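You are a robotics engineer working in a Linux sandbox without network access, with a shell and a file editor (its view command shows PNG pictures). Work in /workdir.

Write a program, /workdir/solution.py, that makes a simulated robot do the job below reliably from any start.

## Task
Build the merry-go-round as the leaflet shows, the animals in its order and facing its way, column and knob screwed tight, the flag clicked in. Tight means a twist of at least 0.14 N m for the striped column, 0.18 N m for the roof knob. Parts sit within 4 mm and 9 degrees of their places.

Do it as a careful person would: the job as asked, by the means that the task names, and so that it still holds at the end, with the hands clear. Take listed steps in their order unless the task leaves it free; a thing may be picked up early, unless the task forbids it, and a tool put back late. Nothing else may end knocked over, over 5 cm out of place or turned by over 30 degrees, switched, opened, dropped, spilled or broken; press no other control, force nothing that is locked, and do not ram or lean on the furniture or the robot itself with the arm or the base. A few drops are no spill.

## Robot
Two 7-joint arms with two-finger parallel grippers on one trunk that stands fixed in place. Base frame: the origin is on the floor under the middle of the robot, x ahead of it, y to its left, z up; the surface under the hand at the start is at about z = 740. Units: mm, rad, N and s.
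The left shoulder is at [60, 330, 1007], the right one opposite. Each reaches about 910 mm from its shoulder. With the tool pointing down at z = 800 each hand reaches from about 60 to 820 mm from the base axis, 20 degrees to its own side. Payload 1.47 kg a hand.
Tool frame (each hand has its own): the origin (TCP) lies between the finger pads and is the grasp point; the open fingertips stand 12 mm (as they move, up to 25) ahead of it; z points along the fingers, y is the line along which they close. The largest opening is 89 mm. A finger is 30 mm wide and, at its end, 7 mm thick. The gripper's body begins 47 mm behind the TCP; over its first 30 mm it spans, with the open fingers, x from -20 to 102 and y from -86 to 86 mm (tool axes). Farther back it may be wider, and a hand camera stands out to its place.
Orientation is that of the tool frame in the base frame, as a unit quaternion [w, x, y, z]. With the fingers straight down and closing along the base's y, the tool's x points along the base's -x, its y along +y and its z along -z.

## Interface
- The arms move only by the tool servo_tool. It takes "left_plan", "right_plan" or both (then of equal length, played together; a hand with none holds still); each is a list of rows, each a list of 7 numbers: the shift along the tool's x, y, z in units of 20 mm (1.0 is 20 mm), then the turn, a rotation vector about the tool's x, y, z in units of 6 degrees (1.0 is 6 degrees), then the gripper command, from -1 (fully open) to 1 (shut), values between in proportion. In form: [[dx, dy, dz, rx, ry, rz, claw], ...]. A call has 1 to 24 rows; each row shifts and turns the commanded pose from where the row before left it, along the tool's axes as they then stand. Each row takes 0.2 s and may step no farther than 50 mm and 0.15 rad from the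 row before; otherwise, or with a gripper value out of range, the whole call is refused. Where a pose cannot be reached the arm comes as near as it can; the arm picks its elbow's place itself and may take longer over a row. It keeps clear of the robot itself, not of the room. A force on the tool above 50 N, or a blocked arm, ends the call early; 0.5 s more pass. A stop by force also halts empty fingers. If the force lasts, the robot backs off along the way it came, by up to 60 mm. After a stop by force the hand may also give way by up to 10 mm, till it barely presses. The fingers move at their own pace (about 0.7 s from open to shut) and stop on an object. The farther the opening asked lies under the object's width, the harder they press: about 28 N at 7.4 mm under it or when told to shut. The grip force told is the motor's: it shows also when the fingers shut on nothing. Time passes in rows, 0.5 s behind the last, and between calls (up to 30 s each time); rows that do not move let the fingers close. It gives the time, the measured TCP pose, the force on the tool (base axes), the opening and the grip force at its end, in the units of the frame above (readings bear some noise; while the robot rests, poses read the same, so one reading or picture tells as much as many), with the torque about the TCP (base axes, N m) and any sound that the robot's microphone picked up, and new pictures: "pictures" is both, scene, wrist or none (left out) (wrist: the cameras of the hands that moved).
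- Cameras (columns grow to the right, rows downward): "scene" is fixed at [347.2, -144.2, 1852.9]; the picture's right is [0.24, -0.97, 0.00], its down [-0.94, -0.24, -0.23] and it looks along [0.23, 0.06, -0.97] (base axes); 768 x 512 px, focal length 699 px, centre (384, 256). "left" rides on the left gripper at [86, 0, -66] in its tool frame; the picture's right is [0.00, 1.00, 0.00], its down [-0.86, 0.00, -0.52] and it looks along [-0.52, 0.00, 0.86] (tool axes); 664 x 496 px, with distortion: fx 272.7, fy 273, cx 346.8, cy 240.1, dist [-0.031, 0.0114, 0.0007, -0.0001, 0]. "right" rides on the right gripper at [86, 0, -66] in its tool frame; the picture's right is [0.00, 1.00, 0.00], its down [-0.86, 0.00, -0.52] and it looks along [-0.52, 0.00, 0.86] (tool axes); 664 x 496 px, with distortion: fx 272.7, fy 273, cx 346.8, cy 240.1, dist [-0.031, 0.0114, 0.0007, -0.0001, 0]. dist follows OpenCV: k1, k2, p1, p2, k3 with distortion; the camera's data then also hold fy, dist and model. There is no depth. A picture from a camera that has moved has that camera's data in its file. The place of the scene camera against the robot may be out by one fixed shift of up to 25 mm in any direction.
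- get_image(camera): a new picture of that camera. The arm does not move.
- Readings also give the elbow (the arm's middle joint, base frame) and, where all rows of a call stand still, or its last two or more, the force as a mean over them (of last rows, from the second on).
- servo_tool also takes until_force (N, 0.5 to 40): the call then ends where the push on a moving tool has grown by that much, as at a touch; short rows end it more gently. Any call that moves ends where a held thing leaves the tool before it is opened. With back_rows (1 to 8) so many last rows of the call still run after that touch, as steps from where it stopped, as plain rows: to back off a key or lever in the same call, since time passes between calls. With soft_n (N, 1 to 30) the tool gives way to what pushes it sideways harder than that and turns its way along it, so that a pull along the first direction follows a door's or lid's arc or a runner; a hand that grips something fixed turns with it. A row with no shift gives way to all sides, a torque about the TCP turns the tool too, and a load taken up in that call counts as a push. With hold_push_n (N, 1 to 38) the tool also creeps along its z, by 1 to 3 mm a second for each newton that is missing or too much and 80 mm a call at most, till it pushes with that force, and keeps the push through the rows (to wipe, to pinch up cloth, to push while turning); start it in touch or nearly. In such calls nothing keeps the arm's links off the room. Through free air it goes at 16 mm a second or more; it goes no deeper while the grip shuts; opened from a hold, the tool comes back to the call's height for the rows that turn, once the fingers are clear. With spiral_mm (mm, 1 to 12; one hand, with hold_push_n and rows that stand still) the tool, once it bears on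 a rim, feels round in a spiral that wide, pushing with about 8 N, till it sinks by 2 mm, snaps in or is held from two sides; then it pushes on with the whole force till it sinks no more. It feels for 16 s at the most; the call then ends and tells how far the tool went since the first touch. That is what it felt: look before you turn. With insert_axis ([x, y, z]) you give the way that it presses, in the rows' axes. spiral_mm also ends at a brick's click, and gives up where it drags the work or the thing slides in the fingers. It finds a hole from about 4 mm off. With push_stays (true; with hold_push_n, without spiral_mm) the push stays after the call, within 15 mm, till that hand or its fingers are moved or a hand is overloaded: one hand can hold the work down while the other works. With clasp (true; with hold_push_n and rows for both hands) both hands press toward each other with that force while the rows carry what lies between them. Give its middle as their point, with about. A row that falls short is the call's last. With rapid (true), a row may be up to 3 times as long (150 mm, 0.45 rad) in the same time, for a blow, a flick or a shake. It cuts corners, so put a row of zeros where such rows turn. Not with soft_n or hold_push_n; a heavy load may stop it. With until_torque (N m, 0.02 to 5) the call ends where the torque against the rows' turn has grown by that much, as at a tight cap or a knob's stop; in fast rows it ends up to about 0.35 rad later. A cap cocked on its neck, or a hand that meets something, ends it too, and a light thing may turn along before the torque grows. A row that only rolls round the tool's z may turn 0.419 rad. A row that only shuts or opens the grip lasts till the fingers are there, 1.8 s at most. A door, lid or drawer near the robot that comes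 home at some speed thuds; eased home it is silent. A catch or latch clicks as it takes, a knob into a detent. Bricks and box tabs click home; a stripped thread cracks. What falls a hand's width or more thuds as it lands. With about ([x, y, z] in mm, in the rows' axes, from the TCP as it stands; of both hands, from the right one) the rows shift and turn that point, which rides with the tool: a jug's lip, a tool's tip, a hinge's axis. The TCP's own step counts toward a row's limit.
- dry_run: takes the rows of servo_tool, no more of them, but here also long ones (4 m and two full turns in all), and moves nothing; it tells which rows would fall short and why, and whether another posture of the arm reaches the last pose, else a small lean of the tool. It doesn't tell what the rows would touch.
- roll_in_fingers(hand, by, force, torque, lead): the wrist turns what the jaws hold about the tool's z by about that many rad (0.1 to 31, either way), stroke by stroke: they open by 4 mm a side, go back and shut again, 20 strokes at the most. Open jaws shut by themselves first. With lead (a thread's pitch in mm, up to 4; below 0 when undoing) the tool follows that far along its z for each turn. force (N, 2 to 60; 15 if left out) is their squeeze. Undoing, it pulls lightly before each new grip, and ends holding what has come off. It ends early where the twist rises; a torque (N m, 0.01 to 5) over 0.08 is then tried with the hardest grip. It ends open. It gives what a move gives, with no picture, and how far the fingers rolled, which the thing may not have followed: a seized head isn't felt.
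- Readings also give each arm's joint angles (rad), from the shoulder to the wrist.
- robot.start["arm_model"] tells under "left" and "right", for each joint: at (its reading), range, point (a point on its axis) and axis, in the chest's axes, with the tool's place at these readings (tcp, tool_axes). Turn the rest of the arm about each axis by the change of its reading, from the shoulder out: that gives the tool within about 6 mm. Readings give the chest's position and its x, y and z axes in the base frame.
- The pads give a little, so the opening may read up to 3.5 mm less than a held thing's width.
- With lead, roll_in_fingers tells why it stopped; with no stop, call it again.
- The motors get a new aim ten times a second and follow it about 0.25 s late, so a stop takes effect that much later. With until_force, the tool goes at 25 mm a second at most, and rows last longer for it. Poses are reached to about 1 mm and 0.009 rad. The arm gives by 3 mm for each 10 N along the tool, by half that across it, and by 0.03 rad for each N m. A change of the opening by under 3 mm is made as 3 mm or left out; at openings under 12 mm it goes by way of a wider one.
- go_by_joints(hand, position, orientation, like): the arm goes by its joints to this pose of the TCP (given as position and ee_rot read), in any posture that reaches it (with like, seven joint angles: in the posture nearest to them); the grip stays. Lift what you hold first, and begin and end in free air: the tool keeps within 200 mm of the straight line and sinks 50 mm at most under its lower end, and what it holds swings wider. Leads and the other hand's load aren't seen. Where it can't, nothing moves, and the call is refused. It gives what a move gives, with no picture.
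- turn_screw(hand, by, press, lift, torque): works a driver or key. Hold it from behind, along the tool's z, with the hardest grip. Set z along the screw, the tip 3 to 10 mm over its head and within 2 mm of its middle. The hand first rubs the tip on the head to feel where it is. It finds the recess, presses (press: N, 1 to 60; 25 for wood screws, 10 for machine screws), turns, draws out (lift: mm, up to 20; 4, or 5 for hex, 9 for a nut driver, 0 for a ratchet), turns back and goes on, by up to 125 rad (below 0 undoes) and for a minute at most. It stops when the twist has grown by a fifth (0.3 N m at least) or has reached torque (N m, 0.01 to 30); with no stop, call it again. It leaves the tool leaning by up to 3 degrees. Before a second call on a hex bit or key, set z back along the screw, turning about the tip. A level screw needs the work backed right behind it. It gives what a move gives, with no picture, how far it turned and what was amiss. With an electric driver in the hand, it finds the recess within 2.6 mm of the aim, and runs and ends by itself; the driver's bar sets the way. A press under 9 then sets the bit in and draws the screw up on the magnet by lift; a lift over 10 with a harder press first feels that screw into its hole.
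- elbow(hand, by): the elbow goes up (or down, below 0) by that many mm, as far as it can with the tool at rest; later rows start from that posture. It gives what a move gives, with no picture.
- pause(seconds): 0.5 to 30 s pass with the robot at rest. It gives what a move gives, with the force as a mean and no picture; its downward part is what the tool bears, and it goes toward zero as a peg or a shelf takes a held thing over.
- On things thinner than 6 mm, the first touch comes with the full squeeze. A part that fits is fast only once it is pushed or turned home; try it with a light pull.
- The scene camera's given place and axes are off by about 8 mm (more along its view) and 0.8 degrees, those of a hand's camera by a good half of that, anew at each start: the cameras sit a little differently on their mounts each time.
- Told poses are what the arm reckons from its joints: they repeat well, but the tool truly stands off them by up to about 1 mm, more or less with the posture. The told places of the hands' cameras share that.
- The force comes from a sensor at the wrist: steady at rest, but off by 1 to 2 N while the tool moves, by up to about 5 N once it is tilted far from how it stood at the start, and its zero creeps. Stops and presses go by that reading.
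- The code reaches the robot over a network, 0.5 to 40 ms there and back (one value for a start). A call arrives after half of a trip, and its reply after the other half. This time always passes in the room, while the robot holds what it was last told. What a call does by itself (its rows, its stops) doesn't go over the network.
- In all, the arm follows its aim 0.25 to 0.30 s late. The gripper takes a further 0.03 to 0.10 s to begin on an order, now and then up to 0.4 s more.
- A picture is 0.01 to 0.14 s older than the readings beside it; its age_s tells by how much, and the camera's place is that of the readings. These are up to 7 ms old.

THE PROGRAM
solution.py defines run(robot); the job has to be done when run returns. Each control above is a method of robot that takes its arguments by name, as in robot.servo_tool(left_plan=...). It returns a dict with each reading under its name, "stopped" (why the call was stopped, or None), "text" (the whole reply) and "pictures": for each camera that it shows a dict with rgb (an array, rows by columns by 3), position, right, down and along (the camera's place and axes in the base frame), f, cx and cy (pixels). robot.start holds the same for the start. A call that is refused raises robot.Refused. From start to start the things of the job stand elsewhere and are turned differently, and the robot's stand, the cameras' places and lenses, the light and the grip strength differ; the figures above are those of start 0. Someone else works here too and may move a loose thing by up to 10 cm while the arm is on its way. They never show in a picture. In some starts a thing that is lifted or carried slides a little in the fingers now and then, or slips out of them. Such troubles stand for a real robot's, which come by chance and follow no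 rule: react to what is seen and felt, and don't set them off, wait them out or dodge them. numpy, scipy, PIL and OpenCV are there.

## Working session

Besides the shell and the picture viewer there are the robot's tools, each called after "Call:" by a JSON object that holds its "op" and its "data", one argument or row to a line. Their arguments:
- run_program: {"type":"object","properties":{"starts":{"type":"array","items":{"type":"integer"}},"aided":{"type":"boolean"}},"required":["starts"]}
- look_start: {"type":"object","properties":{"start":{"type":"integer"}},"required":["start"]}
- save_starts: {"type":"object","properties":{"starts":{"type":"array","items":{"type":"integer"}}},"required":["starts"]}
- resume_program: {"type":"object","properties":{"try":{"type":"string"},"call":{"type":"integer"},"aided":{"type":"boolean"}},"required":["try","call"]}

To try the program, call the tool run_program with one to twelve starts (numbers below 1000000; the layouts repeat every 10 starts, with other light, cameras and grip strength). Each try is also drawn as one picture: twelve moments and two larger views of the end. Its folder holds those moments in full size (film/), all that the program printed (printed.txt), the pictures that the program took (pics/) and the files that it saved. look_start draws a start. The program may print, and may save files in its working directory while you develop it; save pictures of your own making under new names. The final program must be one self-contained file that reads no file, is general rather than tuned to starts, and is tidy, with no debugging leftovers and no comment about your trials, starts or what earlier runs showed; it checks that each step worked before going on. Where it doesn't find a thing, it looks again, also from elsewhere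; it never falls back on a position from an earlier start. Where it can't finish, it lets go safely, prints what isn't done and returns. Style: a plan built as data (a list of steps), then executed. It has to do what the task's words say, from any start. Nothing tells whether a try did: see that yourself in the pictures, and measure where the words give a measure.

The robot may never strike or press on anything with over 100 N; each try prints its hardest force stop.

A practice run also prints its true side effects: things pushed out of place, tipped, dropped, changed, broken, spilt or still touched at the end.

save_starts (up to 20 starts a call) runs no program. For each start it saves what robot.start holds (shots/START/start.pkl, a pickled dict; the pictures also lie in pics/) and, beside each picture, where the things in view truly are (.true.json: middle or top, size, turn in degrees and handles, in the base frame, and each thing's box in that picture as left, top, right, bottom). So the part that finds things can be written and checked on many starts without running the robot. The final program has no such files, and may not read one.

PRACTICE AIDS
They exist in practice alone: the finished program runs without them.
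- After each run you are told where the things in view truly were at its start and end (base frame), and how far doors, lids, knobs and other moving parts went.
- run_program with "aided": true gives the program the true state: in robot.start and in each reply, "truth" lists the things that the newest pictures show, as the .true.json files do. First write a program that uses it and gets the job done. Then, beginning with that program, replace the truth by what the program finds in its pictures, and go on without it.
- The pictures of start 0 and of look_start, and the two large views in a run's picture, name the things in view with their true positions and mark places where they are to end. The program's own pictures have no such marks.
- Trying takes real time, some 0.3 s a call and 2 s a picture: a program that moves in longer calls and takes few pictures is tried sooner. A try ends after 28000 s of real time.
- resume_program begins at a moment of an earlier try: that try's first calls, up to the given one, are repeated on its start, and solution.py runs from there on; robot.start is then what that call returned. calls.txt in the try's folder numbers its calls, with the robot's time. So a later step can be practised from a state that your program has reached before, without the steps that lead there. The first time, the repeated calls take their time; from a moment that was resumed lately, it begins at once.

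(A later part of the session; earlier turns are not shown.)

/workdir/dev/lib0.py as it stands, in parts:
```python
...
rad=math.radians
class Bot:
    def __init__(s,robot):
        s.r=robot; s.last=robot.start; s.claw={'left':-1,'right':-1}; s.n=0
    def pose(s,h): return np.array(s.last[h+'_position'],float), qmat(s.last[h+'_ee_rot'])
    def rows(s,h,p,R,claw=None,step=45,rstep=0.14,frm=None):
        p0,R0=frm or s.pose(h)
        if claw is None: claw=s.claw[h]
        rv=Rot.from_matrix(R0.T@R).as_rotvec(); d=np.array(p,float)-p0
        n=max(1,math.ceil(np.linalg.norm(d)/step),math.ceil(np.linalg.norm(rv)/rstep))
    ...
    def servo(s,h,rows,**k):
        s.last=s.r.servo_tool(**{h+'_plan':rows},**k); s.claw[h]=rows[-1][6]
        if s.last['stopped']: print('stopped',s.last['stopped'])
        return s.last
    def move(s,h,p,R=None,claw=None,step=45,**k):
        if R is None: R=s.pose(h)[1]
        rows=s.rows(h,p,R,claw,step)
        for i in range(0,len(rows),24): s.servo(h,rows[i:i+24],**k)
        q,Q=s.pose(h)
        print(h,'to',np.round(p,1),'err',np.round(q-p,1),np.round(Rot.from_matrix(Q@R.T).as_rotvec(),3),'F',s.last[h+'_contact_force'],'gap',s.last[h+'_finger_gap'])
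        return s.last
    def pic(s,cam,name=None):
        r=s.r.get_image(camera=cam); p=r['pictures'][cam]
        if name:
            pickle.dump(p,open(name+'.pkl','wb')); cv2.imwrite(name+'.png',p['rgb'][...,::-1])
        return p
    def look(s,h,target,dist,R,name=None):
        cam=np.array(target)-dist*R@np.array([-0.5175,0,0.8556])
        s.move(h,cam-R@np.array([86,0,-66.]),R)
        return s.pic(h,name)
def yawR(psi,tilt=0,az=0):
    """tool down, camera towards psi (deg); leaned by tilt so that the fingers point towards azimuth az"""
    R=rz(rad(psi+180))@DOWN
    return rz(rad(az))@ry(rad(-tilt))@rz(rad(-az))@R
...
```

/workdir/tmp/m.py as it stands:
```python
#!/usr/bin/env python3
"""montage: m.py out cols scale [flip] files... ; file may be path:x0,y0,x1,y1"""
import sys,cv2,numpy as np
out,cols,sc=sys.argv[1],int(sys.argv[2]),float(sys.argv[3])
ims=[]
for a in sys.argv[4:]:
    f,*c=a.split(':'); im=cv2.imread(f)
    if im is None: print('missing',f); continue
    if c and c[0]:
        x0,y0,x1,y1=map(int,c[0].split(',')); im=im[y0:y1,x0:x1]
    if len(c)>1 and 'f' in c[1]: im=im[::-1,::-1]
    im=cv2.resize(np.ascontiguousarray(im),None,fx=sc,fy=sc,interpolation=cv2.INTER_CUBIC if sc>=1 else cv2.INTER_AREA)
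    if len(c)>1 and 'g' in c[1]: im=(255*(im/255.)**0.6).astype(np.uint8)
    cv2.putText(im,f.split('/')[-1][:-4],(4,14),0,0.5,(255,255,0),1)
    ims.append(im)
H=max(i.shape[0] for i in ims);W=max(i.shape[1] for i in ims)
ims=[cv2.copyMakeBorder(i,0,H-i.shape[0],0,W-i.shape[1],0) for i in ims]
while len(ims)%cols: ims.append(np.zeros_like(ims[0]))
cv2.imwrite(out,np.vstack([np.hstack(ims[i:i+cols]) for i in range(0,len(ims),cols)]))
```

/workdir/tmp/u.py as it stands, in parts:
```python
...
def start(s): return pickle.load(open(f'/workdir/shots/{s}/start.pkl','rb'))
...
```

View /workdir/tmp/a.png

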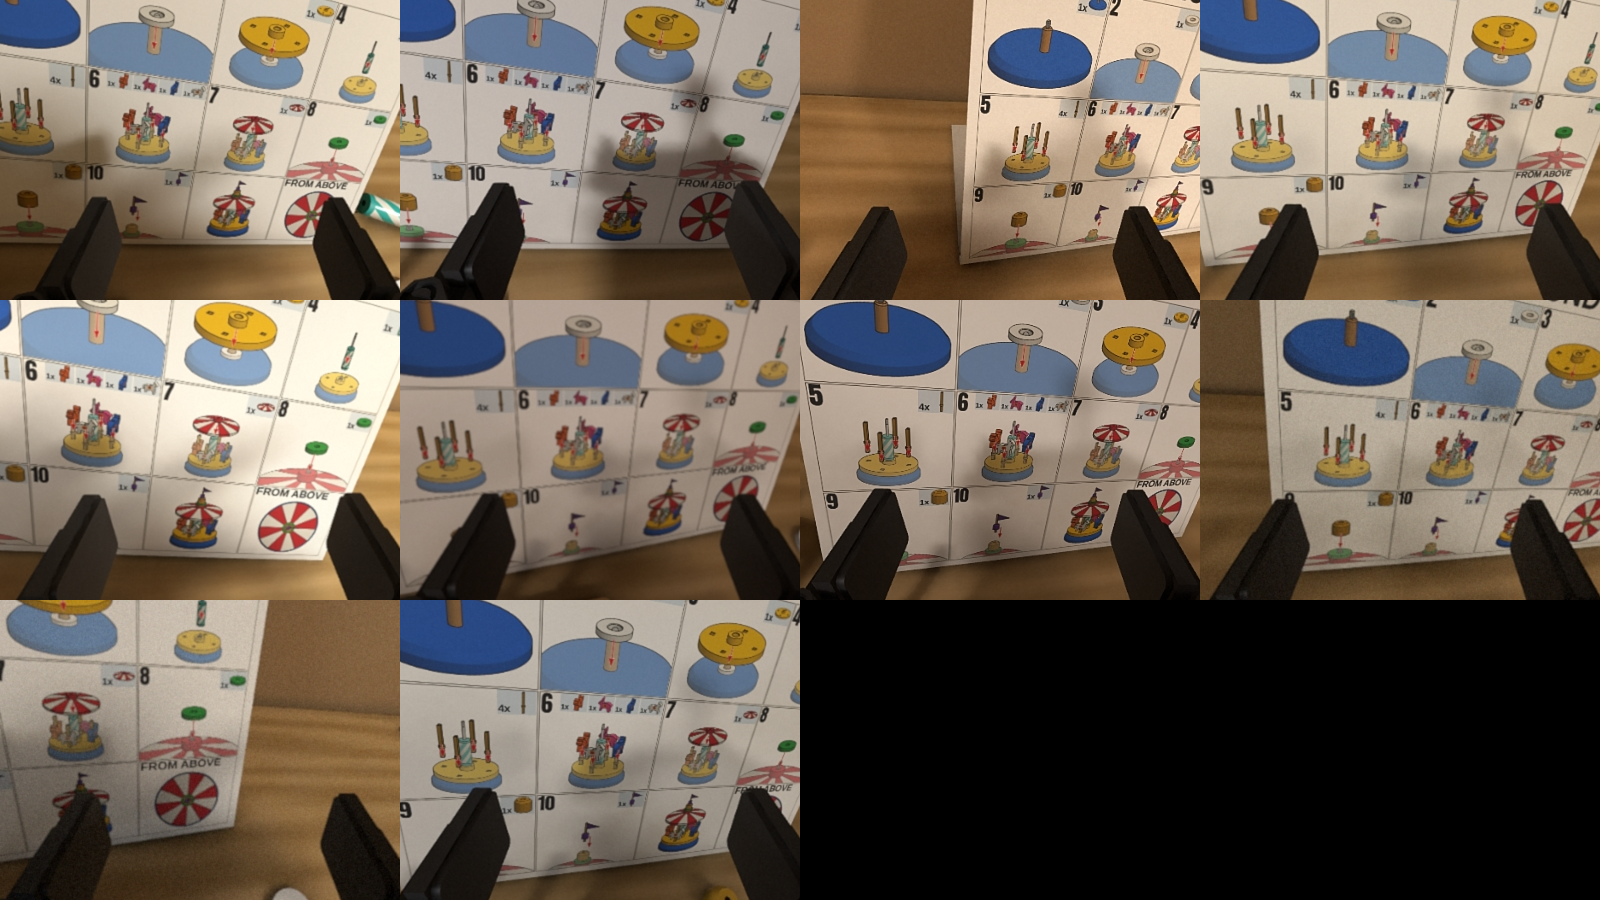

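```bash
cd /workdir
python3 - <<'E'
import cv2,numpy as np
for s in range(10):
    o=[]
    for c in ['left','right']:
        g=cv2.imread(f'shots/{s}/pics/000_{c}.png',0).astype(np.float32)
        a=cv2.GaussianBlur(g,(0,0),0.6);b=cv2.GaussianBlur(g,(0,0),2)
        ga=np.hypot(*np.gradient(a));gb=np.hypot(*np.gradient(b))
        m=(gb>np.percentile(gb,99))
        o.append('%s sharp %.2f noise %.2f mean %.0f'%(c,np.percentile(ga[m]/gb[m],90),np.median(np.abs(g-cv2.blur(g,(3,3))))*1.5,g.mean()))
    print(s,o)
E
```

```text
0 ['left sharp 1.89 noise 0.67 mean 88', 'right sharp 1.82 noise 1.33 mean 104']
1 ['left sharp 2.21 noise 0.83 mean 112', 'right sharp 2.06 noise 0.83 mean 101']
2 ['left sharp 2.32 noise 0.83 mean 98', 'right sharp 2.34 noise 0.83 mean 94']
3 ['left sharp 2.64 noise 1.50 mean 125', 'right sharp 2.31 noise 0.67 mean 120']
4 ['left sharp 2.28 noise 1.17 mean 106', 'right sharp 2.26 noise 1.00 mean 109']
5 ['left sharp 2.18 noise 0.83 mean 121', 'right sharp 2.62 noise 1.00 mean 132']
6 ['left sharp 1.90 noise 0.67 mean 87', 'right sharp 2.24 noise 1.67 mean 91']
7 ['left sharp 2.70 noise 0.83 mean 86', 'right sharp 2.18 noise 1.00 mean 99']
8 ['left sharp 2.15 noise 1.83 mean 85', 'right sharp 2.14 noise 0.83 mean 94']
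9 ['left sharp 2.01 noise 2.00 mean 91', 'right sharp 2.54 noise 1.67 mean 92']
```

```bash
cd /workdir; python3 - <<'E'
s=open('dev/lib0.py').read()
s=s.replace("        print(h,'to'","        log(h,'to'")
s=s.replace("class Bot:","def log(*a):\n    with open('log.txt','a') as f: print(*a,file=f)\nclass Bot:")
s=s.replace("pickle.dump(p,open","p=dict(p,poses={h:s.pose(h) for h in ('left','right')},gaps={h:s.last[h+'_finger_gap'] for h in ('left','right')}); pickle.dump(p,open")
s=s.replace("if s.last['stopped']: print('stopped',s.last['stopped'])","if s.last['stopped']: log('stopped',s.last['stopped'])\n        if 'reach' in s.last['text']: log([l for l in s.last['text'].split('\\n') if 'reach' in l])")
s+='''
def grip(b,h,c):
    b.servo(h,[[0,0,0,0,0,0,c]]); log('grip',h,c,b.last[h+'_finger_gap'],b.last[h+'_grasp_force'])
def turn_to(b,h,p,psi):
    """vertical tool: yaw without passing the wrist's limit"""
    p0,R0=b.pose(h); cur=math.degrees(math.atan2(R0[1,0],R0[0,0]))
    sh=330 if h=='left' else -330
    az=lambda q: math.degrees(math.atan2(q[1]-sh,q[0]-60))
    w=lambda a:(a+180)%360-180
    c=az(p0)+w(cur-az(p0)); t=az(p)+w(psi-az(p))
    if abs(t-c)>150: b.move(h,(p0+np.array(p))/2,yawR((c+t)/2))
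    b.move(h,p,yawR(psi))
def truth(robot,name):
    return [t for t in robot.start['truth'] if name in t['name']]
def best_psi(h,p,psi):
    sh=330 if h=='left' else -330
    az=math.degrees(math.atan2(p[1]-sh,p[0]-60))
    return az+(psi-az+90)%180-90
def camview(b,h,t,height,psi,off,name):
    """camera at height over t, shifted by off along psi"""
    R=yawR(psi); cam=np.array(t,float)+[0,0,height]+off*R[:,0]
    p=cam-R@np.array([86,0,-66.])
    b.move(h,b.pose(h)[0]*[1,1,0]+[0,0,max(930,b.pose(h)[0][2])])
    turn_to(b,h,[p[0],p[1],max(930,p[2])],psi); b.move(h,p,R)
    return b.pic(h,name)
'''
open('dev/lib0.py','w').write(s)
E
cat dev/lib0.py > solution.py; cat >> solution.py <<'E'
def run(robot):
    b=Bot(robot)
    T=lambda n: truth(robot,n)[0]
    b.move('right',[400,-350,1050],yawR(90)); b.move('left',[400,350,1050],yawR(270))
    # calibration views
    for h,n,sg in (('right','roof',1),('left','platform',-1)):
        t=T('striped roof' if n=='roof' else n)['centre']
        for i,(psi,hh,off) in enumerate([(100,200,90),(0,190,60),(-100,200,90),(0,330,150),(-50,240,0),(50,170,120)]):
            camview(b,h,t,hh,psi*sg,off,f'cal_{h}{i}')
        b.move(h,b.pose(h)[0]*[1,1,0]+[0,0,1000]); turn_to(b,h,[400,-350*sg,1000],0)
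    for n in ['pony','elephant','rabbit','lion']:
        t=T(n); c=t['centre']
        camview(b,'left',c,130,best_psi('left',c,t['yaw']),0,'top_'+n)
        camview(b,'left',c,130,best_psi('left',c,t['yaw']+90),110,'side_'+n)
    b.move('left',b.pose('left')[0]*[1,1,0]+[0,0,1000]); turn_to(b,'left',[400,350,1000],0)
    # viewer: right tool along +y, camera on top
    S=np.array([430,30,1000.])
    RV=np.array([[0,0,1.],[1,0,0],[0,1,0]]).T
    b.move('right',[430,-250,1000],yawR(90)); b.move('right',[430,-200,930],yawR(90,90,90))
    def view(t,d,name):
        R=yawR(90,90,90); b.move('right',np.array(t)-R@np.array([80,0,d-66.]),R); b.pic('right',name)
    view(S,200,'none')
    b.move('left',S+[0,0,0],yawR(0)); view(S+[0,0,40],220,'g_side')
    b.move('left',S,yawR(90)); b.pic('right','g_front_open')
    grip(b,'left',1); b.pic('right','g_front_shut'); b.pic('left','own_shut'); grip(b,'left',0.55); b.pic('right','g_front_20'); b.pic('left','own_20'); grip(b,'left',1)
    b.move('left',S,yawR(0)); view(S,120,'g_side_shut'); view(S,200,'g_side_shut2')
    grip(b,'left',-1)
    for n in ['pony','elephant','rabbit','lion','pole']:
        t=T(n); c=np.array(t['centre']); psi=best_psi('left',c,t['yaw'])
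        z=800 if n!='pole' else 870
        z={'pony':792,'elephant':805,'rabbit':792,'lion':792,'pole':872}[n]
        b.move('left',[430,250,1000]); turn_to(b,'left',[c[0],c[1],950],psi); grip(b,'left',0 if n!='pole' else 0.3); b.move('left',[c[0],c[1],z],step=20); grip(b,'left',1)
        b.pic('left','own_'+n)
        b.move('left',[c[0],c[1],1000]); turn_to(b,'left',S+[0,100,30],0); b.move('left',S+[0,0,30])
        o=S+[0,0,30+c[2]-z]
        view(o,125,'h_side_'+n); view(o,200,'h_far_'+n)
        b.move('left',S+[0,0,30],yawR(-90)); b.pic('right','h_front_'+n)
        b.move('left',S+[0,100,30],yawR(-90)); b.move('left',S+[0,70,-20],yawR(-90,90,-90)); view(S+[0,70-(z-740),-20],110,'h_bot_'+n); view(S,200,None)
        b.move('left',S+[0,100,30],yawR(-90))
        turn_to(b,'left',[c[0],c[1],1000],psi); b.move('left',[c[0],c[1],z+20]); b.move('left',[c[0],c[1],z],step=5); grip(b,'left',0 if n!='pole' else 0.3); b.move('left',[c[0],c[1],1000])
E
```

```text
(no output)
```

Call:
{"op": "run_program", "data": {
  "starts": [5],
  "aided": true
}}

```text
start 5: the program ran to its end; ended at 341 s after 247 calls; force stops 0; side effects: none; picture: runs/006_start5/film.png
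truly, at the start (base frame, mm): merry-go-round base middle [590.0, -30.0, 783.0], turned -90.0 degrees; bearing ring middle [354.0, -335.0, 744.0], turned -97.0 degrees; round platform middle [570.0, 187.0, 756.0], turned -3.0 degrees; square pole middle [752.0, 300.0, 805.0], turned -92.0 degrees; wooden pony middle [378.0, 306.0, 773.0], turned -96.0 degrees; square pole middle [750.0, 245.0, 805.0], turned -92.0 degrees; wooden elephant middle [572.0, 476.0, 770.0], turned 58.0 degrees; square pole middle [749.0, 190.0, 805.0], turned -92.0 degrees; wooden rabbit middle [580.0, 374.0, 774.0], turned 179.0 degrees; square pole middle [747.0, 135.0, 805.0], turned -92.0 degrees; wooden lion middle [717.0, 413.0, 768.0], turned 101.0 degrees; striped roof middle [599.0, -286.0, 763.0], turned -100.0 degrees; crown ring middle [429.0, -85.0, 744.0], turned 70.0 degrees; striped column middle [411.0, -396.0, 756.0], turned 120.0 degrees; roof knob middle [728.0, -430.0, 753.0], turned 78.0 degrees; peg flag middle [771.0, -238.0, 745.0], turned 157.0 degrees
truly, at the end (base frame, mm): merry-go-round base middle [590.0, -30.0, 783.0], turned -90.0 degrees; bearing ring middle [354.0, -335.0, 744.0], turned -97.0 degrees; round platform middle [570.0, 187.0, 756.0], turned -3.0 degrees; square pole middle [752.0, 300.0, 805.0], turned -92.0 degrees; wooden pony middle [379.0, 306.0, 773.0], turned -96.0 degrees; square pole middle [750.0, 245.0, 805.0], turned -91.0 degrees; wooden elephant middle [572.0, 476.0, 770.0], turned 58.0 degrees; square pole middle [749.0, 190.0, 805.0], turned -91.0 degrees; wooden rabbit middle [581.0, 373.0, 774.0], turned 179.0 degrees; square pole middle [747.0, 135.0, 805.0], turned -91.0 degrees; wooden lion middle [718.0, 412.0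, 768.0], turned 101.0 degrees; striped roof middle [599.0, -286.0, 763.0], turned -100.0 degrees; crown ring middle [429.0, -85.0, 744.0], turned 70.0 degrees; striped column middle [411.0, -396.0, 756.0], turned 120.0 degrees; roof knob middle [728.0, -430.0, 753.0], turned 78.0 degrees; peg flag middle [771.0, -238.0, 745.0], turned 157.0 degrees
```

```bash
cd /workdir/runs/006_start5; grep -n "grip\|stopped\|reach" log.txt | cut -c1-150; ../../tmp/m.py ../../tmp/a.png 3 0.8 g_side.png::g g_front_open.png::g g_front_shut.png::g g_front_20.png::g g_side_shut.png::g own_20.png::g
```

```text
68:['left hand out of reach, approached as far as the arm can: row 4 (row 4: the arm is stretched; short by 17.0 mm and 0.0 rad)']
77:grip left 1 0.0 22.9
78:grip left 0.55 20.0 0.0
79:grip left 1 0.0 22.7
83:grip left -1 88.7 0.0
86:grip left 0 44.8 0.1
88:grip left 1 20.0 28.2
104:grip left 0 44.5 0.2
108:grip left 0 44.5 0.1
110:grip left 1 20.0 27.8
125:grip left 0 44.5 0.1
129:grip left 0 44.5 0.2
131:grip left 1 20.0 27.7
146:grip left 0 44.5 0.1
150:grip left 0 44.5 0.0
152:grip left 1 20.0 28.1
167:grip left 0 44.5 0.0
171:grip left 0.3 30.4 0.1
173:grip left 1 10.1 27.9
174:['left hand out of reach, approached as far as the arm can: row 3 (row 3: the arm is stretched; short by 33.0 mm and 0.0 rad)']
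186:['left hand out of reach, approached as far as the arm can: row 9 (row 9: the arm is stretched; short by 16.0 mm and 0.0 rad)']
190:grip left 0.3 30.8 0.0
191:['left hand out of reach, approached as far as the arm can: row 3 (row 3: the arm is stretched; short by 33.0 mm and 0.0 rad)']
```

View /workdir/tmp/a.png

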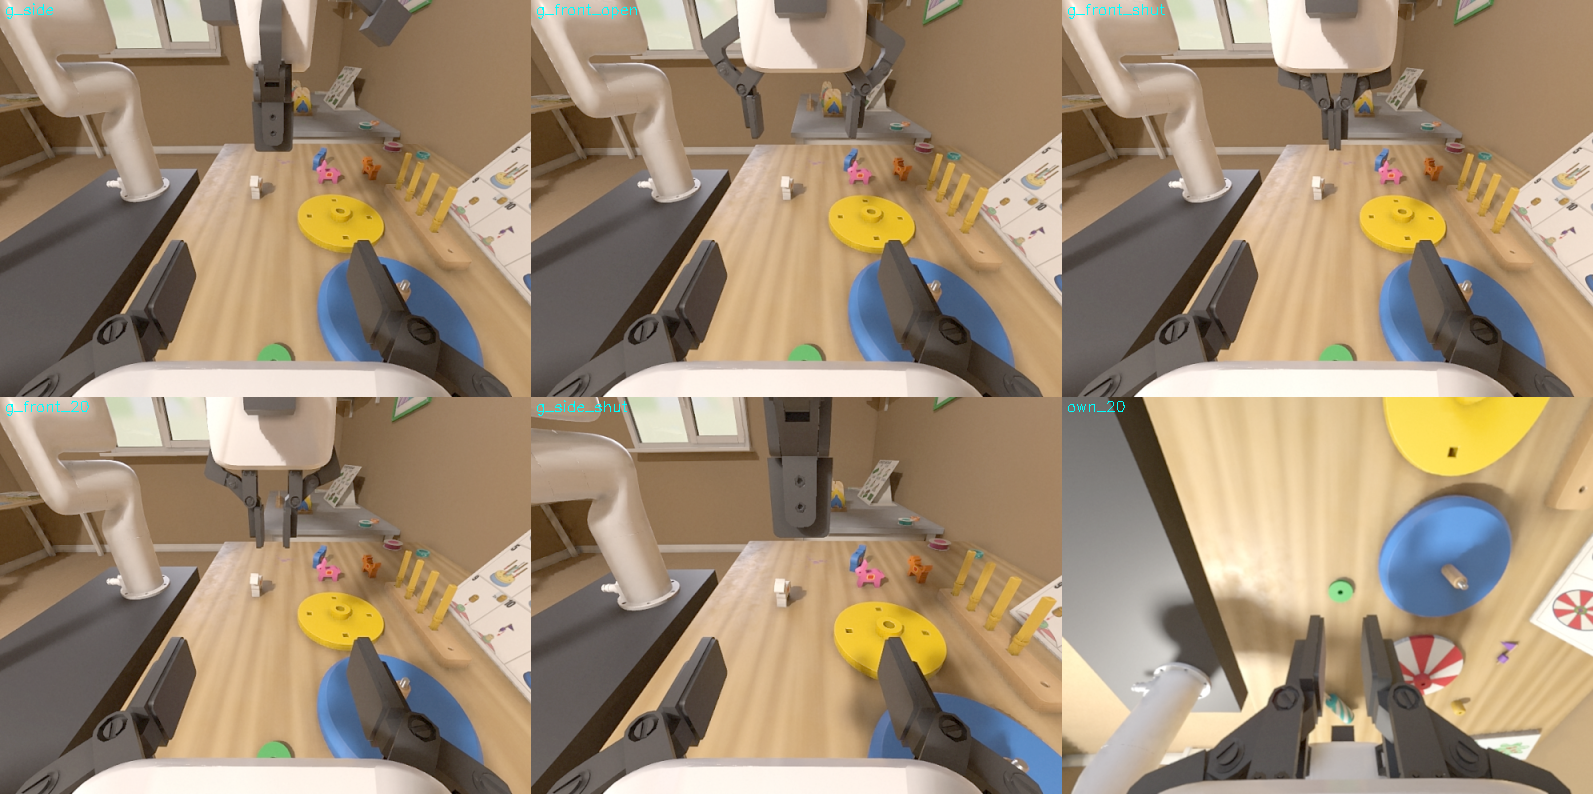

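```bash
cd /workdir; cat > tmp/v.py <<'E'
import pickle,numpy as np,cv2
from scipy.spatial.transform import Rotation as Rot
class View:
    def __init__(s,p,m=None):
        if isinstance(p,str): p=pickle.load(open(p,'rb'))
        s.p=p; s.rgb=p['rgb']; R=np.array([p['right'],p['down'],p['along']],float).T
        s.R0=Rot.from_matrix(R).as_matrix(); s.c0=np.array(p['position'],float); s.mount(np.zeros(6) if m is None else m)
        s.K=np.array([[p['f'],0,p['cx']],[0,p.get('fy',p['f']),p['cy']],[0,0,1]]); s.dist=np.array(p.get('dist',np.zeros(5)),float)
    def mount(s,m): s.c=s.c0+s.R0@m[:3]; s.R=s.R0@Rot.from_rotvec(m[3:]).as_matrix()
    def project(s,P):
        q=(np.asarray(P,float)-s.c)@s.R; x=q[...,0]/q[...,2];y=q[...,1]/q[...,2]; k1,k2,p1,p2,_=s.dist; r=x*x+y*y; g=1+k1*r+k2*r*r
        return np.stack([s.K[0,0]*(x*g+2*p1*x*y+p2*(r+2*x*x))+s.K[0,2],s.K[1,1]*(y*g+p1*(r+2*y*y)+2*p2*x*y)+s.K[1,2]],-1)
    def ortho(s,o,ex,ey,xr,yr,res=0.2,grid=10,gamma=0.7):
        xs=np.arange(xr[0],xr[1],res);ys=np.arange(yr[1],yr[0],-res)
        P=np.array(o)+xs[None,:,None]*np.array(ex)+ys[:,None,None]*np.array(ey)
        uv=s.project(P).astype(np.float32)
        im=cv2.remap(s.rgb[...,::-1].copy(),uv[...,0],uv[...,1],cv2.INTER_CUBIC); im=(255*(im/255.)**gamma).astype(np.uint8)
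        ov=im.copy()
        if grid:
            for x in range(int(np.ceil(xr[0]/grid))*grid,int(xr[1]),grid):
                u=int(round((x-xr[0])/res)); cv2.line(ov,(u,0),(u,len(ys)),(255,255,0),1); cv2.putText(im,str(x),(u+2,12),0,0.4,(0,0,255));cv2.putText(ov,str(x),(u+2,12),0,0.4,(0,0,255))
            for y in range(int(np.ceil(yr[0]/grid))*grid,int(yr[1]),grid):
                u=int(round((yr[1]-y)/res)); cv2.line(ov,(0,u),(len(xs),u),(255,255,0),1); cv2.putText(im,str(y),(2,u-2),0,0.4,(0,0,255));cv2.putText(ov,str(y),(2,u-2),0,0.4,(0,0,255))
        return cv2.addWeighted(im,0.7,ov,0.3,0)
def tile(ims,cols,out='/workdir/tmp/a.png'):
    H=max(i.shape[0] for i in ims);W=max(i.shape[1] for i in ims)
    ims=[cv2.copyMakeBorder(i,0,H-i.shape[0],0,W-i.shape[1],0) for i in ims]
    while len(ims)%cols: ims.append(np.zeros_like(ims[0]))
    cv2.imwrite(out,np.vstack([np.hstack(ims[i:i+cols]) for i in range(0,len(ims),cols)]))
E
cat > tmp/ba.py <<'E'
# feature bundle adjustment of the camera mounts (dev only)
import sys,glob; sys.path.insert(0,'/workdir/tmp')
from v import *
from scipy.optimize import least_squares
def ba(files):
    V=[View(f) for f in files]; sift=cv2.SIFT_create(contrastThreshold=0.01); F=[]
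    for v in V:
        g=cv2.cvtColor(v.rgb,cv2.COLOR_RGB2GRAY); m=np.full(g.shape,255,np.uint8); m[300:]=0
        k,d=sift.detectAndCompute(g,m); uv=np.array([q.pt for q in k])-0.25
        n=cv2.undistortPoints(uv[:,None],v.K,v.dist)[:,0]; F.append((np.c_[n,np.ones(len(n))],d))
    M=[]
    for i in range(len(V)):
        for j in range(i):
            if np.linalg.norm(V[i].c-V[j].c)<30 or np.linalg.norm(V[i].c-V[j].c)>300: continue
            for a,b in cv2.BFMatcher().knnMatch(F[i][1],F[j][1],k=2):
                if a.distance<0.75*b.distance: M.append((i,j,*F[i][0][a.queryIdx],*F[j][0][a.trainIdx]))
    M=np.array(M); I=M[:,0].astype(int);J=M[:,1].astype(int)
    def res(m):
        for v in V: v.mount(m)
        R=np.array([v.R for v in V]);c=np.array([v.c for v in V])
        a=np.einsum('nij,nj->ni',R[I],M[:,2:5]);b=np.einsum('nij,nj->ni',R[J],M[:,5:8]);t=c[I]-c[J]
        e=np.sum(np.cross(a,b)*t,1)
        return 273*e/np.sqrt(np.sum(np.cross(a,t)**2,1)+np.sum(np.cross(b,t)**2,1))
    m=np.zeros(6)
    for sc in (6,3,1.5,0.7): r=least_squares(res,m,loss='cauchy',f_scale=sc,x_scale=[1,1,1,.003,.003,.003]); m=r.x
    e=res(m); print(len(M),(abs(e)<1.5).sum(),np.median(abs(e)),np.round(m[:3],2),np.round(np.degrees(m[3:]),2))
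    return m
if __name__=='__main__':
    d=sys.argv[1]
    ml=ba(sorted(glob.glob(d+'/cal_left*.pkl')+glob.glob(d+'/top_*.pkl')+glob.glob(d+'/side_*.pkl')))
    mr=ba(sorted(glob.glob(d+'/cal_right*.pkl')+[d+'/none.pkl',d+'/h_side_pony.pkl']))
    np.save(d+'/m.npy',[ml,mr])
E
python3 tmp/ba.py runs/006_start5; cd runs/006_start5; ../../tmp/m.py ../../tmp/a.png 5 0.9 $(for k in h_side h_front h_bot own; do for n in pony elephant rabbit lion pole; do if [ $k = own ]; then echo ${k}_$n.png:180,120,520,420:g; else echo ${k}_$n.png:180,0,520,300:g; fi; done; done)
```

```text
808 144 40.40224621854831 [ -1.   -10.73  20.61] [-0.26 -0.03  0.37]
916 311 14.428507520942814 [  4.96 -92.04 132.67] [-0.34 -0.3   0.27]
```

View /workdir/tmp/a.png

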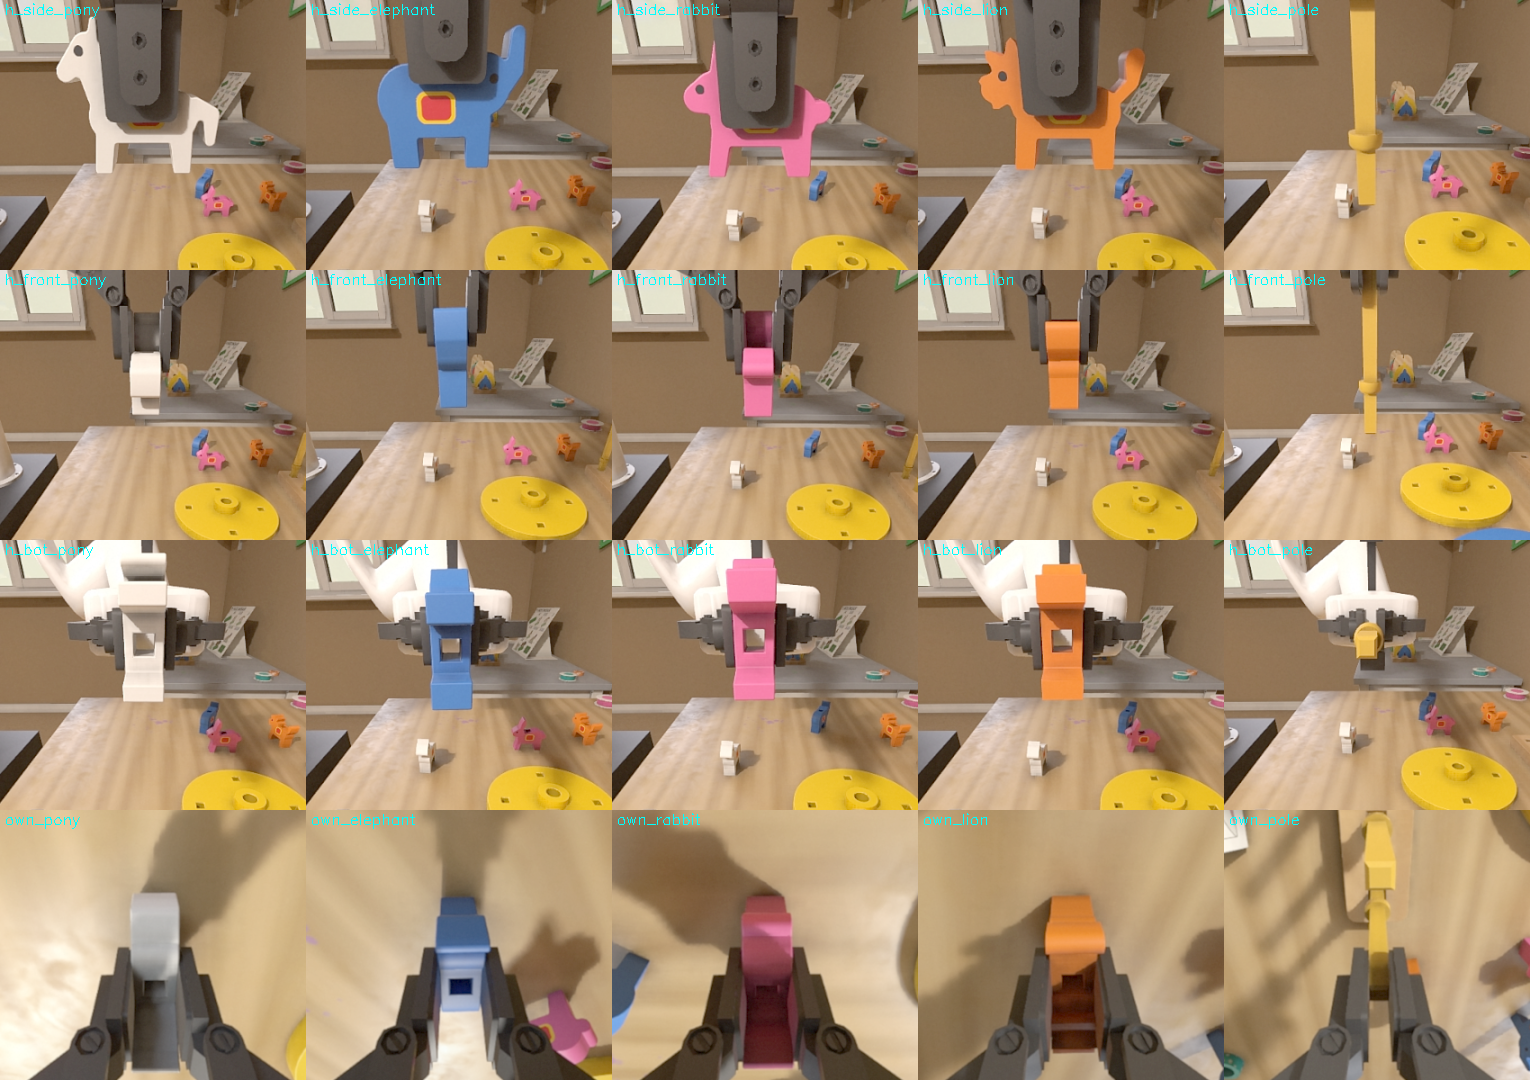

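```bash
cd /workdir; cat dev/lib0.py > solution.py; cat >> solution.py <<'E'
def run(robot):
    b=Bot(robot)
    T=lambda n: truth(robot,n)[0]
    b.move('right',[400,-350,1050],yawR(90)); b.move('left',[400,350,1050],yawR(270))
    c=T('base')['centre']
    for i,(psi,hh,off) in enumerate([(100,150,90),(30,130,100),(-100,150,90),(160,110,130)]):
        camview(b,'right',c,hh+20,psi,off,f'base{i}')
    b.move('right',b.pose('right')[0]*[1,1,0]+[0,0,1000]); turn_to(b,'right',[480,-250,1000],40)
    R=yawR(50,75,50); b.move('right',[480,-200,900],R); b.look('right',[590,-30,790],200,R,'base_side'); b.look('right',[590,-30,815],135,R,'base_side2'); b.move('right',[480,-200,950],R)
    b.move('right',[430,-300,1000],yawR(0))
    def show(h,n,S,off,dists=(125,),bot=110):
        o='left' if h=='right' else 'right'; sg=1 if h=='left' else -1
        R=yawR(90*sg,90,90*sg)
        def view(t,d,name):
            b.move(o,np.array(t)-R@np.array([80,0,d-66.]),R); b.pic(o,name)
        for d in dists: view(S+[0,0,off],d,f'h_side{d}_'+n)
        view(S,260,None)
        if bot:
            b.move(h,S+[0,100*sg,0],yawR(-90*sg)); b.move(h,S+[0,70*sg,-20],yawR(-90*sg,90,-90*sg)); view(S+[0,(70+off)*sg,-20],bot,'h_bot_'+n); view(S,260,None)
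            b.move(h,S+[0,100*sg,0],yawR(-90*sg))
    S=np.array([430,0,1030.])
    # platform by the left hand
    b.move('right',[430,-300,1000],yawR(90)); b.move('right',[430,-260,950],yawR(90,90,90))
    c=T('platform')['centre']; turn_to(b,'left',[c[0],c[1],950],0); grip(b,'left',-0.5); b.move('left',[c[0],c[1],783],step=20); grip(b,'left',1); b.pic('left','own_plat')
    b.move('left',[c[0],c[1],1000]); log('weight',robot.pause(seconds=0.5)['left_contact_force']); b.move('left',S)
    show('left','plat',S,-27,(200,),170)
    turn_to(b,'left',[c[0],c[1],1000],0); b.move('left',[c[0],c[1],800]); b.move('left',[c[0],c[1],783],step=5); grip(b,'left',-1); b.move('left',[c[0],c[1],1000])
    b.move('right',[430,-300,1000],yawR(90))
    turn_to(b,'left',[430,300,1000],-90); b.move('left',[430,260,950],yawR(-90,90,-90))
    for n,z,off,dists,bot in [('striped roof',796,-33,(210,),170),('bearing',765,-21,(110,),90),('crown',766,-22,(110,),90),('knob',777,-24,(100,),80)]:
        c=T(n)['centre']; n=n.split()[-1]
        turn_to(b,'right',[c[0],c[1],950],0); grip(b,'right',-0.7); b.move('right',[c[0],c[1],z],step=20); grip(b,'right',1); b.pic('right','own_'+n)
        b.move('right',[c[0],c[1],950]); log('weight',robot.pause(seconds=0.5)['right_contact_force']); b.move('right',S)
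        show('right',n,S,off,dists,bot)
        turn_to(b,'right',[c[0],c[1],950],0); b.move('right',[c[0],c[1],z+20]); b.move('right',[c[0],c[1],z],step=5); grip(b,'right',-1); b.move('right',[c[0],c[1],950])
    t=T('flag'); c=t['centre']
    camview(b,'right',c,110,60,10,'top_flag')
    b.move('right',b.pose('right')[0]*[1,1,0]+[0,0,950])
    t=T('column'); c=t['centre']
    camview(b,'right',c,130,30,10,'top_col')
    b.move('right',b.pose('right')[0]*[1,1,0]+[0,0,950])
    b.pic('scene','scene')
E
```

```text
(no output)
```

Call:
{"op": "run_program", "data": {
  "starts": [5],
  "aided": true
}}

```text
start 5: the program ran to its end; ended at 256 s after 164 calls; force stops 0; side effects: none; picture: runs/007_start5/film.png
truly, at the start (base frame, mm): merry-go-round base middle [590.0, -30.0, 783.0], turned -90.0 degrees; bearing ring middle [354.0, -335.0, 744.0], turned -97.0 degrees; round platform middle [570.0, 187.0, 756.0], turned -3.0 degrees; square pole middle [752.0, 300.0, 805.0], turned -92.0 degrees; wooden pony middle [378.0, 306.0, 773.0], turned -96.0 degrees; square pole middle [750.0, 245.0, 805.0], turned -92.0 degrees; wooden elephant middle [572.0, 476.0, 770.0], turned 58.0 degrees; square pole middle [749.0, 190.0, 805.0], turned -92.0 degrees; wooden rabbit middle [580.0, 374.0, 774.0], turned 179.0 degrees; square pole middle [747.0, 135.0, 805.0], turned -92.0 degrees; wooden lion middle [717.0, 413.0, 768.0], turned 101.0 degrees; striped roof middle [599.0, -286.0, 763.0], turned -100.0 degrees; crown ring middle [429.0, -85.0, 744.0], turned 70.0 degrees; striped column middle [411.0, -396.0, 756.0], turned 120.0 degrees; roof knob middle [728.0, -430.0, 753.0], turned 78.0 degrees; peg flag middle [771.0,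 -238.0, 745.0], turned 157.0 degrees
truly, at the end (base frame, mm): merry-go-round base middle [590.0, -30.0, 783.0], turned -90.0 degrees; bearing ring middle [356.0, -335.0, 744.0], turned -97.0 degrees; round platform middle [558.0, 213.0, 756.0], turned 6.0 degrees; square pole middle [752.0, 300.0, 805.0], turned -92.0 degrees; wooden pony middle [378.0, 306.0, 773.0], turned -96.0 degrees; square pole middle [750.0, 245.0, 805.0], turned -92.0 degrees; wooden elephant middle [572.0, 476.0, 770.0], turned 58.0 degrees; square pole middle [749.0, 190.0, 805.0], turned -92.0 degrees; wooden rabbit middle [580.0, 374.0, 774.0], turned 179.0 degrees; square pole middle [747.0, 135.0, 805.0], turned -92.0 degrees; wooden lion middle [717.0, 413.0, 768.0], turned 101.0 degrees; striped roof middle [598.0, -286.0, 763.0], turned -100.0 degrees; crown ring middle [429.0, -86.0, 744.0], turned 70.0 degrees; striped column middle [441.0, -384.0, 756.0], turned 26.0 degrees; roof knob middle [728.0, -429.0, 753.0], turned 78.0 degrees; peg flag middle [771.0, -238.0, 745.0], turned 157.0 degrees
```

```bash
cd /workdir/runs/007_start5; grep -n "grip\|stopped\|reach\|weight" log.txt | cut -c1-150 | tr '\n' ';'; ../../tmp/m.py ../../tmp/a.png 4 0.9 base_side.png:120,60,560,360 base_side2.png:120,60,560,360 h_side200_plat.png:120,0,560,300 h_bot_plat.png:120,0,560,300 h_side210_roof.png:120,0,560,300 h_bot_roof.png:120,0,560,300 h_side110_bearing.png:120,0,560,300 h_bot_bearing.png:120,0,560,300 h_side110_crown.png:120,0,560,300 h_bot_crown.png:120,0,560,300 h_side100_knob.png:120,0,560,300 h_bot_knob.png:120,0,560,300 top_flag.png:120,0,560,300 top_col.png:120,0,560,300 own_knob.png:120,150,560,450 own_bearing.png:120,150,560,450
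```

```text
26:grip left -0.5 66.8 0.1;28:grip left 1 21.6 22.3;30:weight [0.2, -0.3, 0.2];42:grip left -1 88.4 0.1;48:grip right -0.7 76.0 0.0;50:grip right 1 35.6 27.9;52:weight [0.0, -0.1, -2.2];64:grip right -1 88.7 0.2;67:grip right -0.7 76.0 0.0;69:grip right 1 47.5 27.6;71:weight [0.0, 0.0, -0.3];83:grip right -1 88.7 0.1;86:grip right -0.7 76.0 0.0;88:grip right 1 41.9 28.1;90:weight [0.0, 0.0, -0.2];102:grip right -1 88.7 0.0;105:grip right -0.7 76.0 0.1;107:grip right 1 29.5 27.5;109:weight [0.1, 0.0, -0.2];121:grip right -1 88.7 0.1;
```

View /workdir/tmp/a.png

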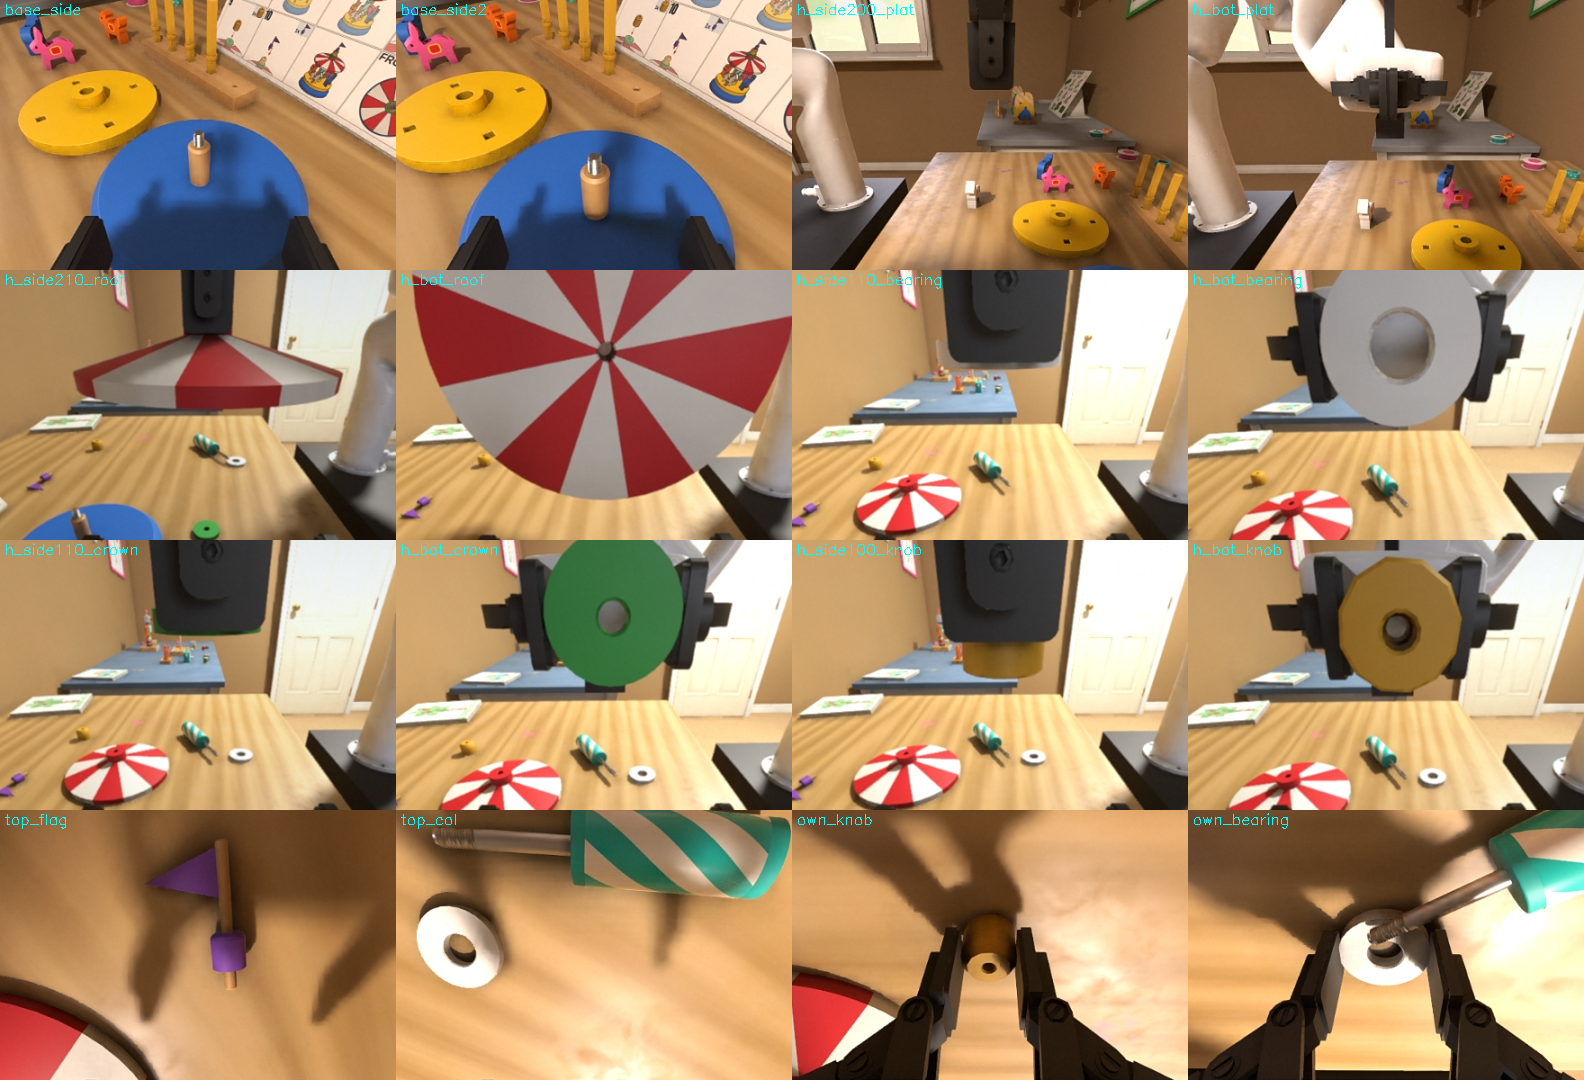

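```bash
cd /workdir/runs/007_start5; sed -n 20,30p log.txt | cut -c1-150;  ../../tmp/m.py ../../tmp/a.png 3 0.7 own_plat.png ../006_start5/cal_left1.png ../006_start5/cal_right1.png
```

```text
right to [556.6 -69.8 812.2] err [0.1 0.3 0.4] [-0.004  0.001 -0.003] F [1.7, 0.2, -0.2] gap 88.7
right to [ 480 -200  950] err [-0.8 -0.4 -0.4] [ 0.001 -0.001  0.002] F [1.7, 0.3, -0.1] gap 88.7
right to [ 430 -300 1000] err [ 1.1 -0.6 -0.2] [0.006 0.004 0.   ] F [0.0, -0.2, 0.0] gap 88.7
right to [ 430 -300 1000] err [ 0.4 -0.3  0.5] [ 0.003 -0.003  0.006] F [0.1, 0.1, -0.1] gap 88.7
right to [ 430 -260  950] err [ 0.4 -0.4  0. ] [-0.005 -0.001 -0.007] F [1.1, 0.3, -1.8] gap 88.7
left to [570. 187. 950.] err [ 0.5  0.6 -1.1] [-0.004  0.004  0.008] F [0.3, 0.1, 0.1] gap 88.7
grip left -0.5 66.8 0.1
left to [570. 187. 783.] err [2.9 3.6 6.5] [ 0.008 -0.004  0.004] F [-0.9, 4.0, 11.2] gap 69.1
grip left 1 21.6 22.3
left to [ 570.  187. 1000.] err [-1.6 -0.3 -2.1] [ 0.002  0.002 -0.   ] F [-0.1, -0.2, 0.2] gap 0.0
weight [0.2, -0.3, 0.2]
```

View /workdir/tmp/a.png

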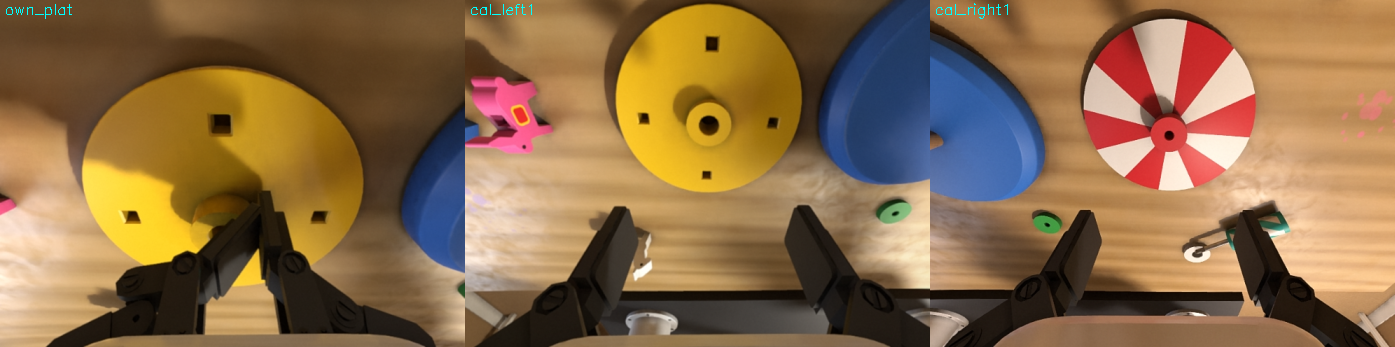

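```bash
cd /workdir
python3 - <<'E'
import sys; sys.path.insert(0,'tmp')
from v import *
d='runs/007_start5/'
def side(f,o,xr,yr,res=0.25):
    v=View(f); e=np.array(o)-v.c; e[2]=0; e/=np.linalg.norm(e)
    return v.ortho(o,[e[1],-e[0],0],[0,0,1],xr,yr,res)
a=side(d+'base_side2.pkl',[590,-30,740],(-25,25),(10,110),0.2)
v=View(d+'h_side210_roof.pkl'); p=v.p['poses']['right'][0]
b=side(d+'h_side210_roof.pkl',p+[0,0,-56],(-110,20),(-30,70),0.2)
v=View(d+'base_side2.pkl'); c=side(d+'base_side2.pkl',[570,187,740],(-105,30),(-25,75),0.2)
cv2.imwrite('tmp/a.png',np.hstack([a,b,c]))
E
```

```text
(no output)
```

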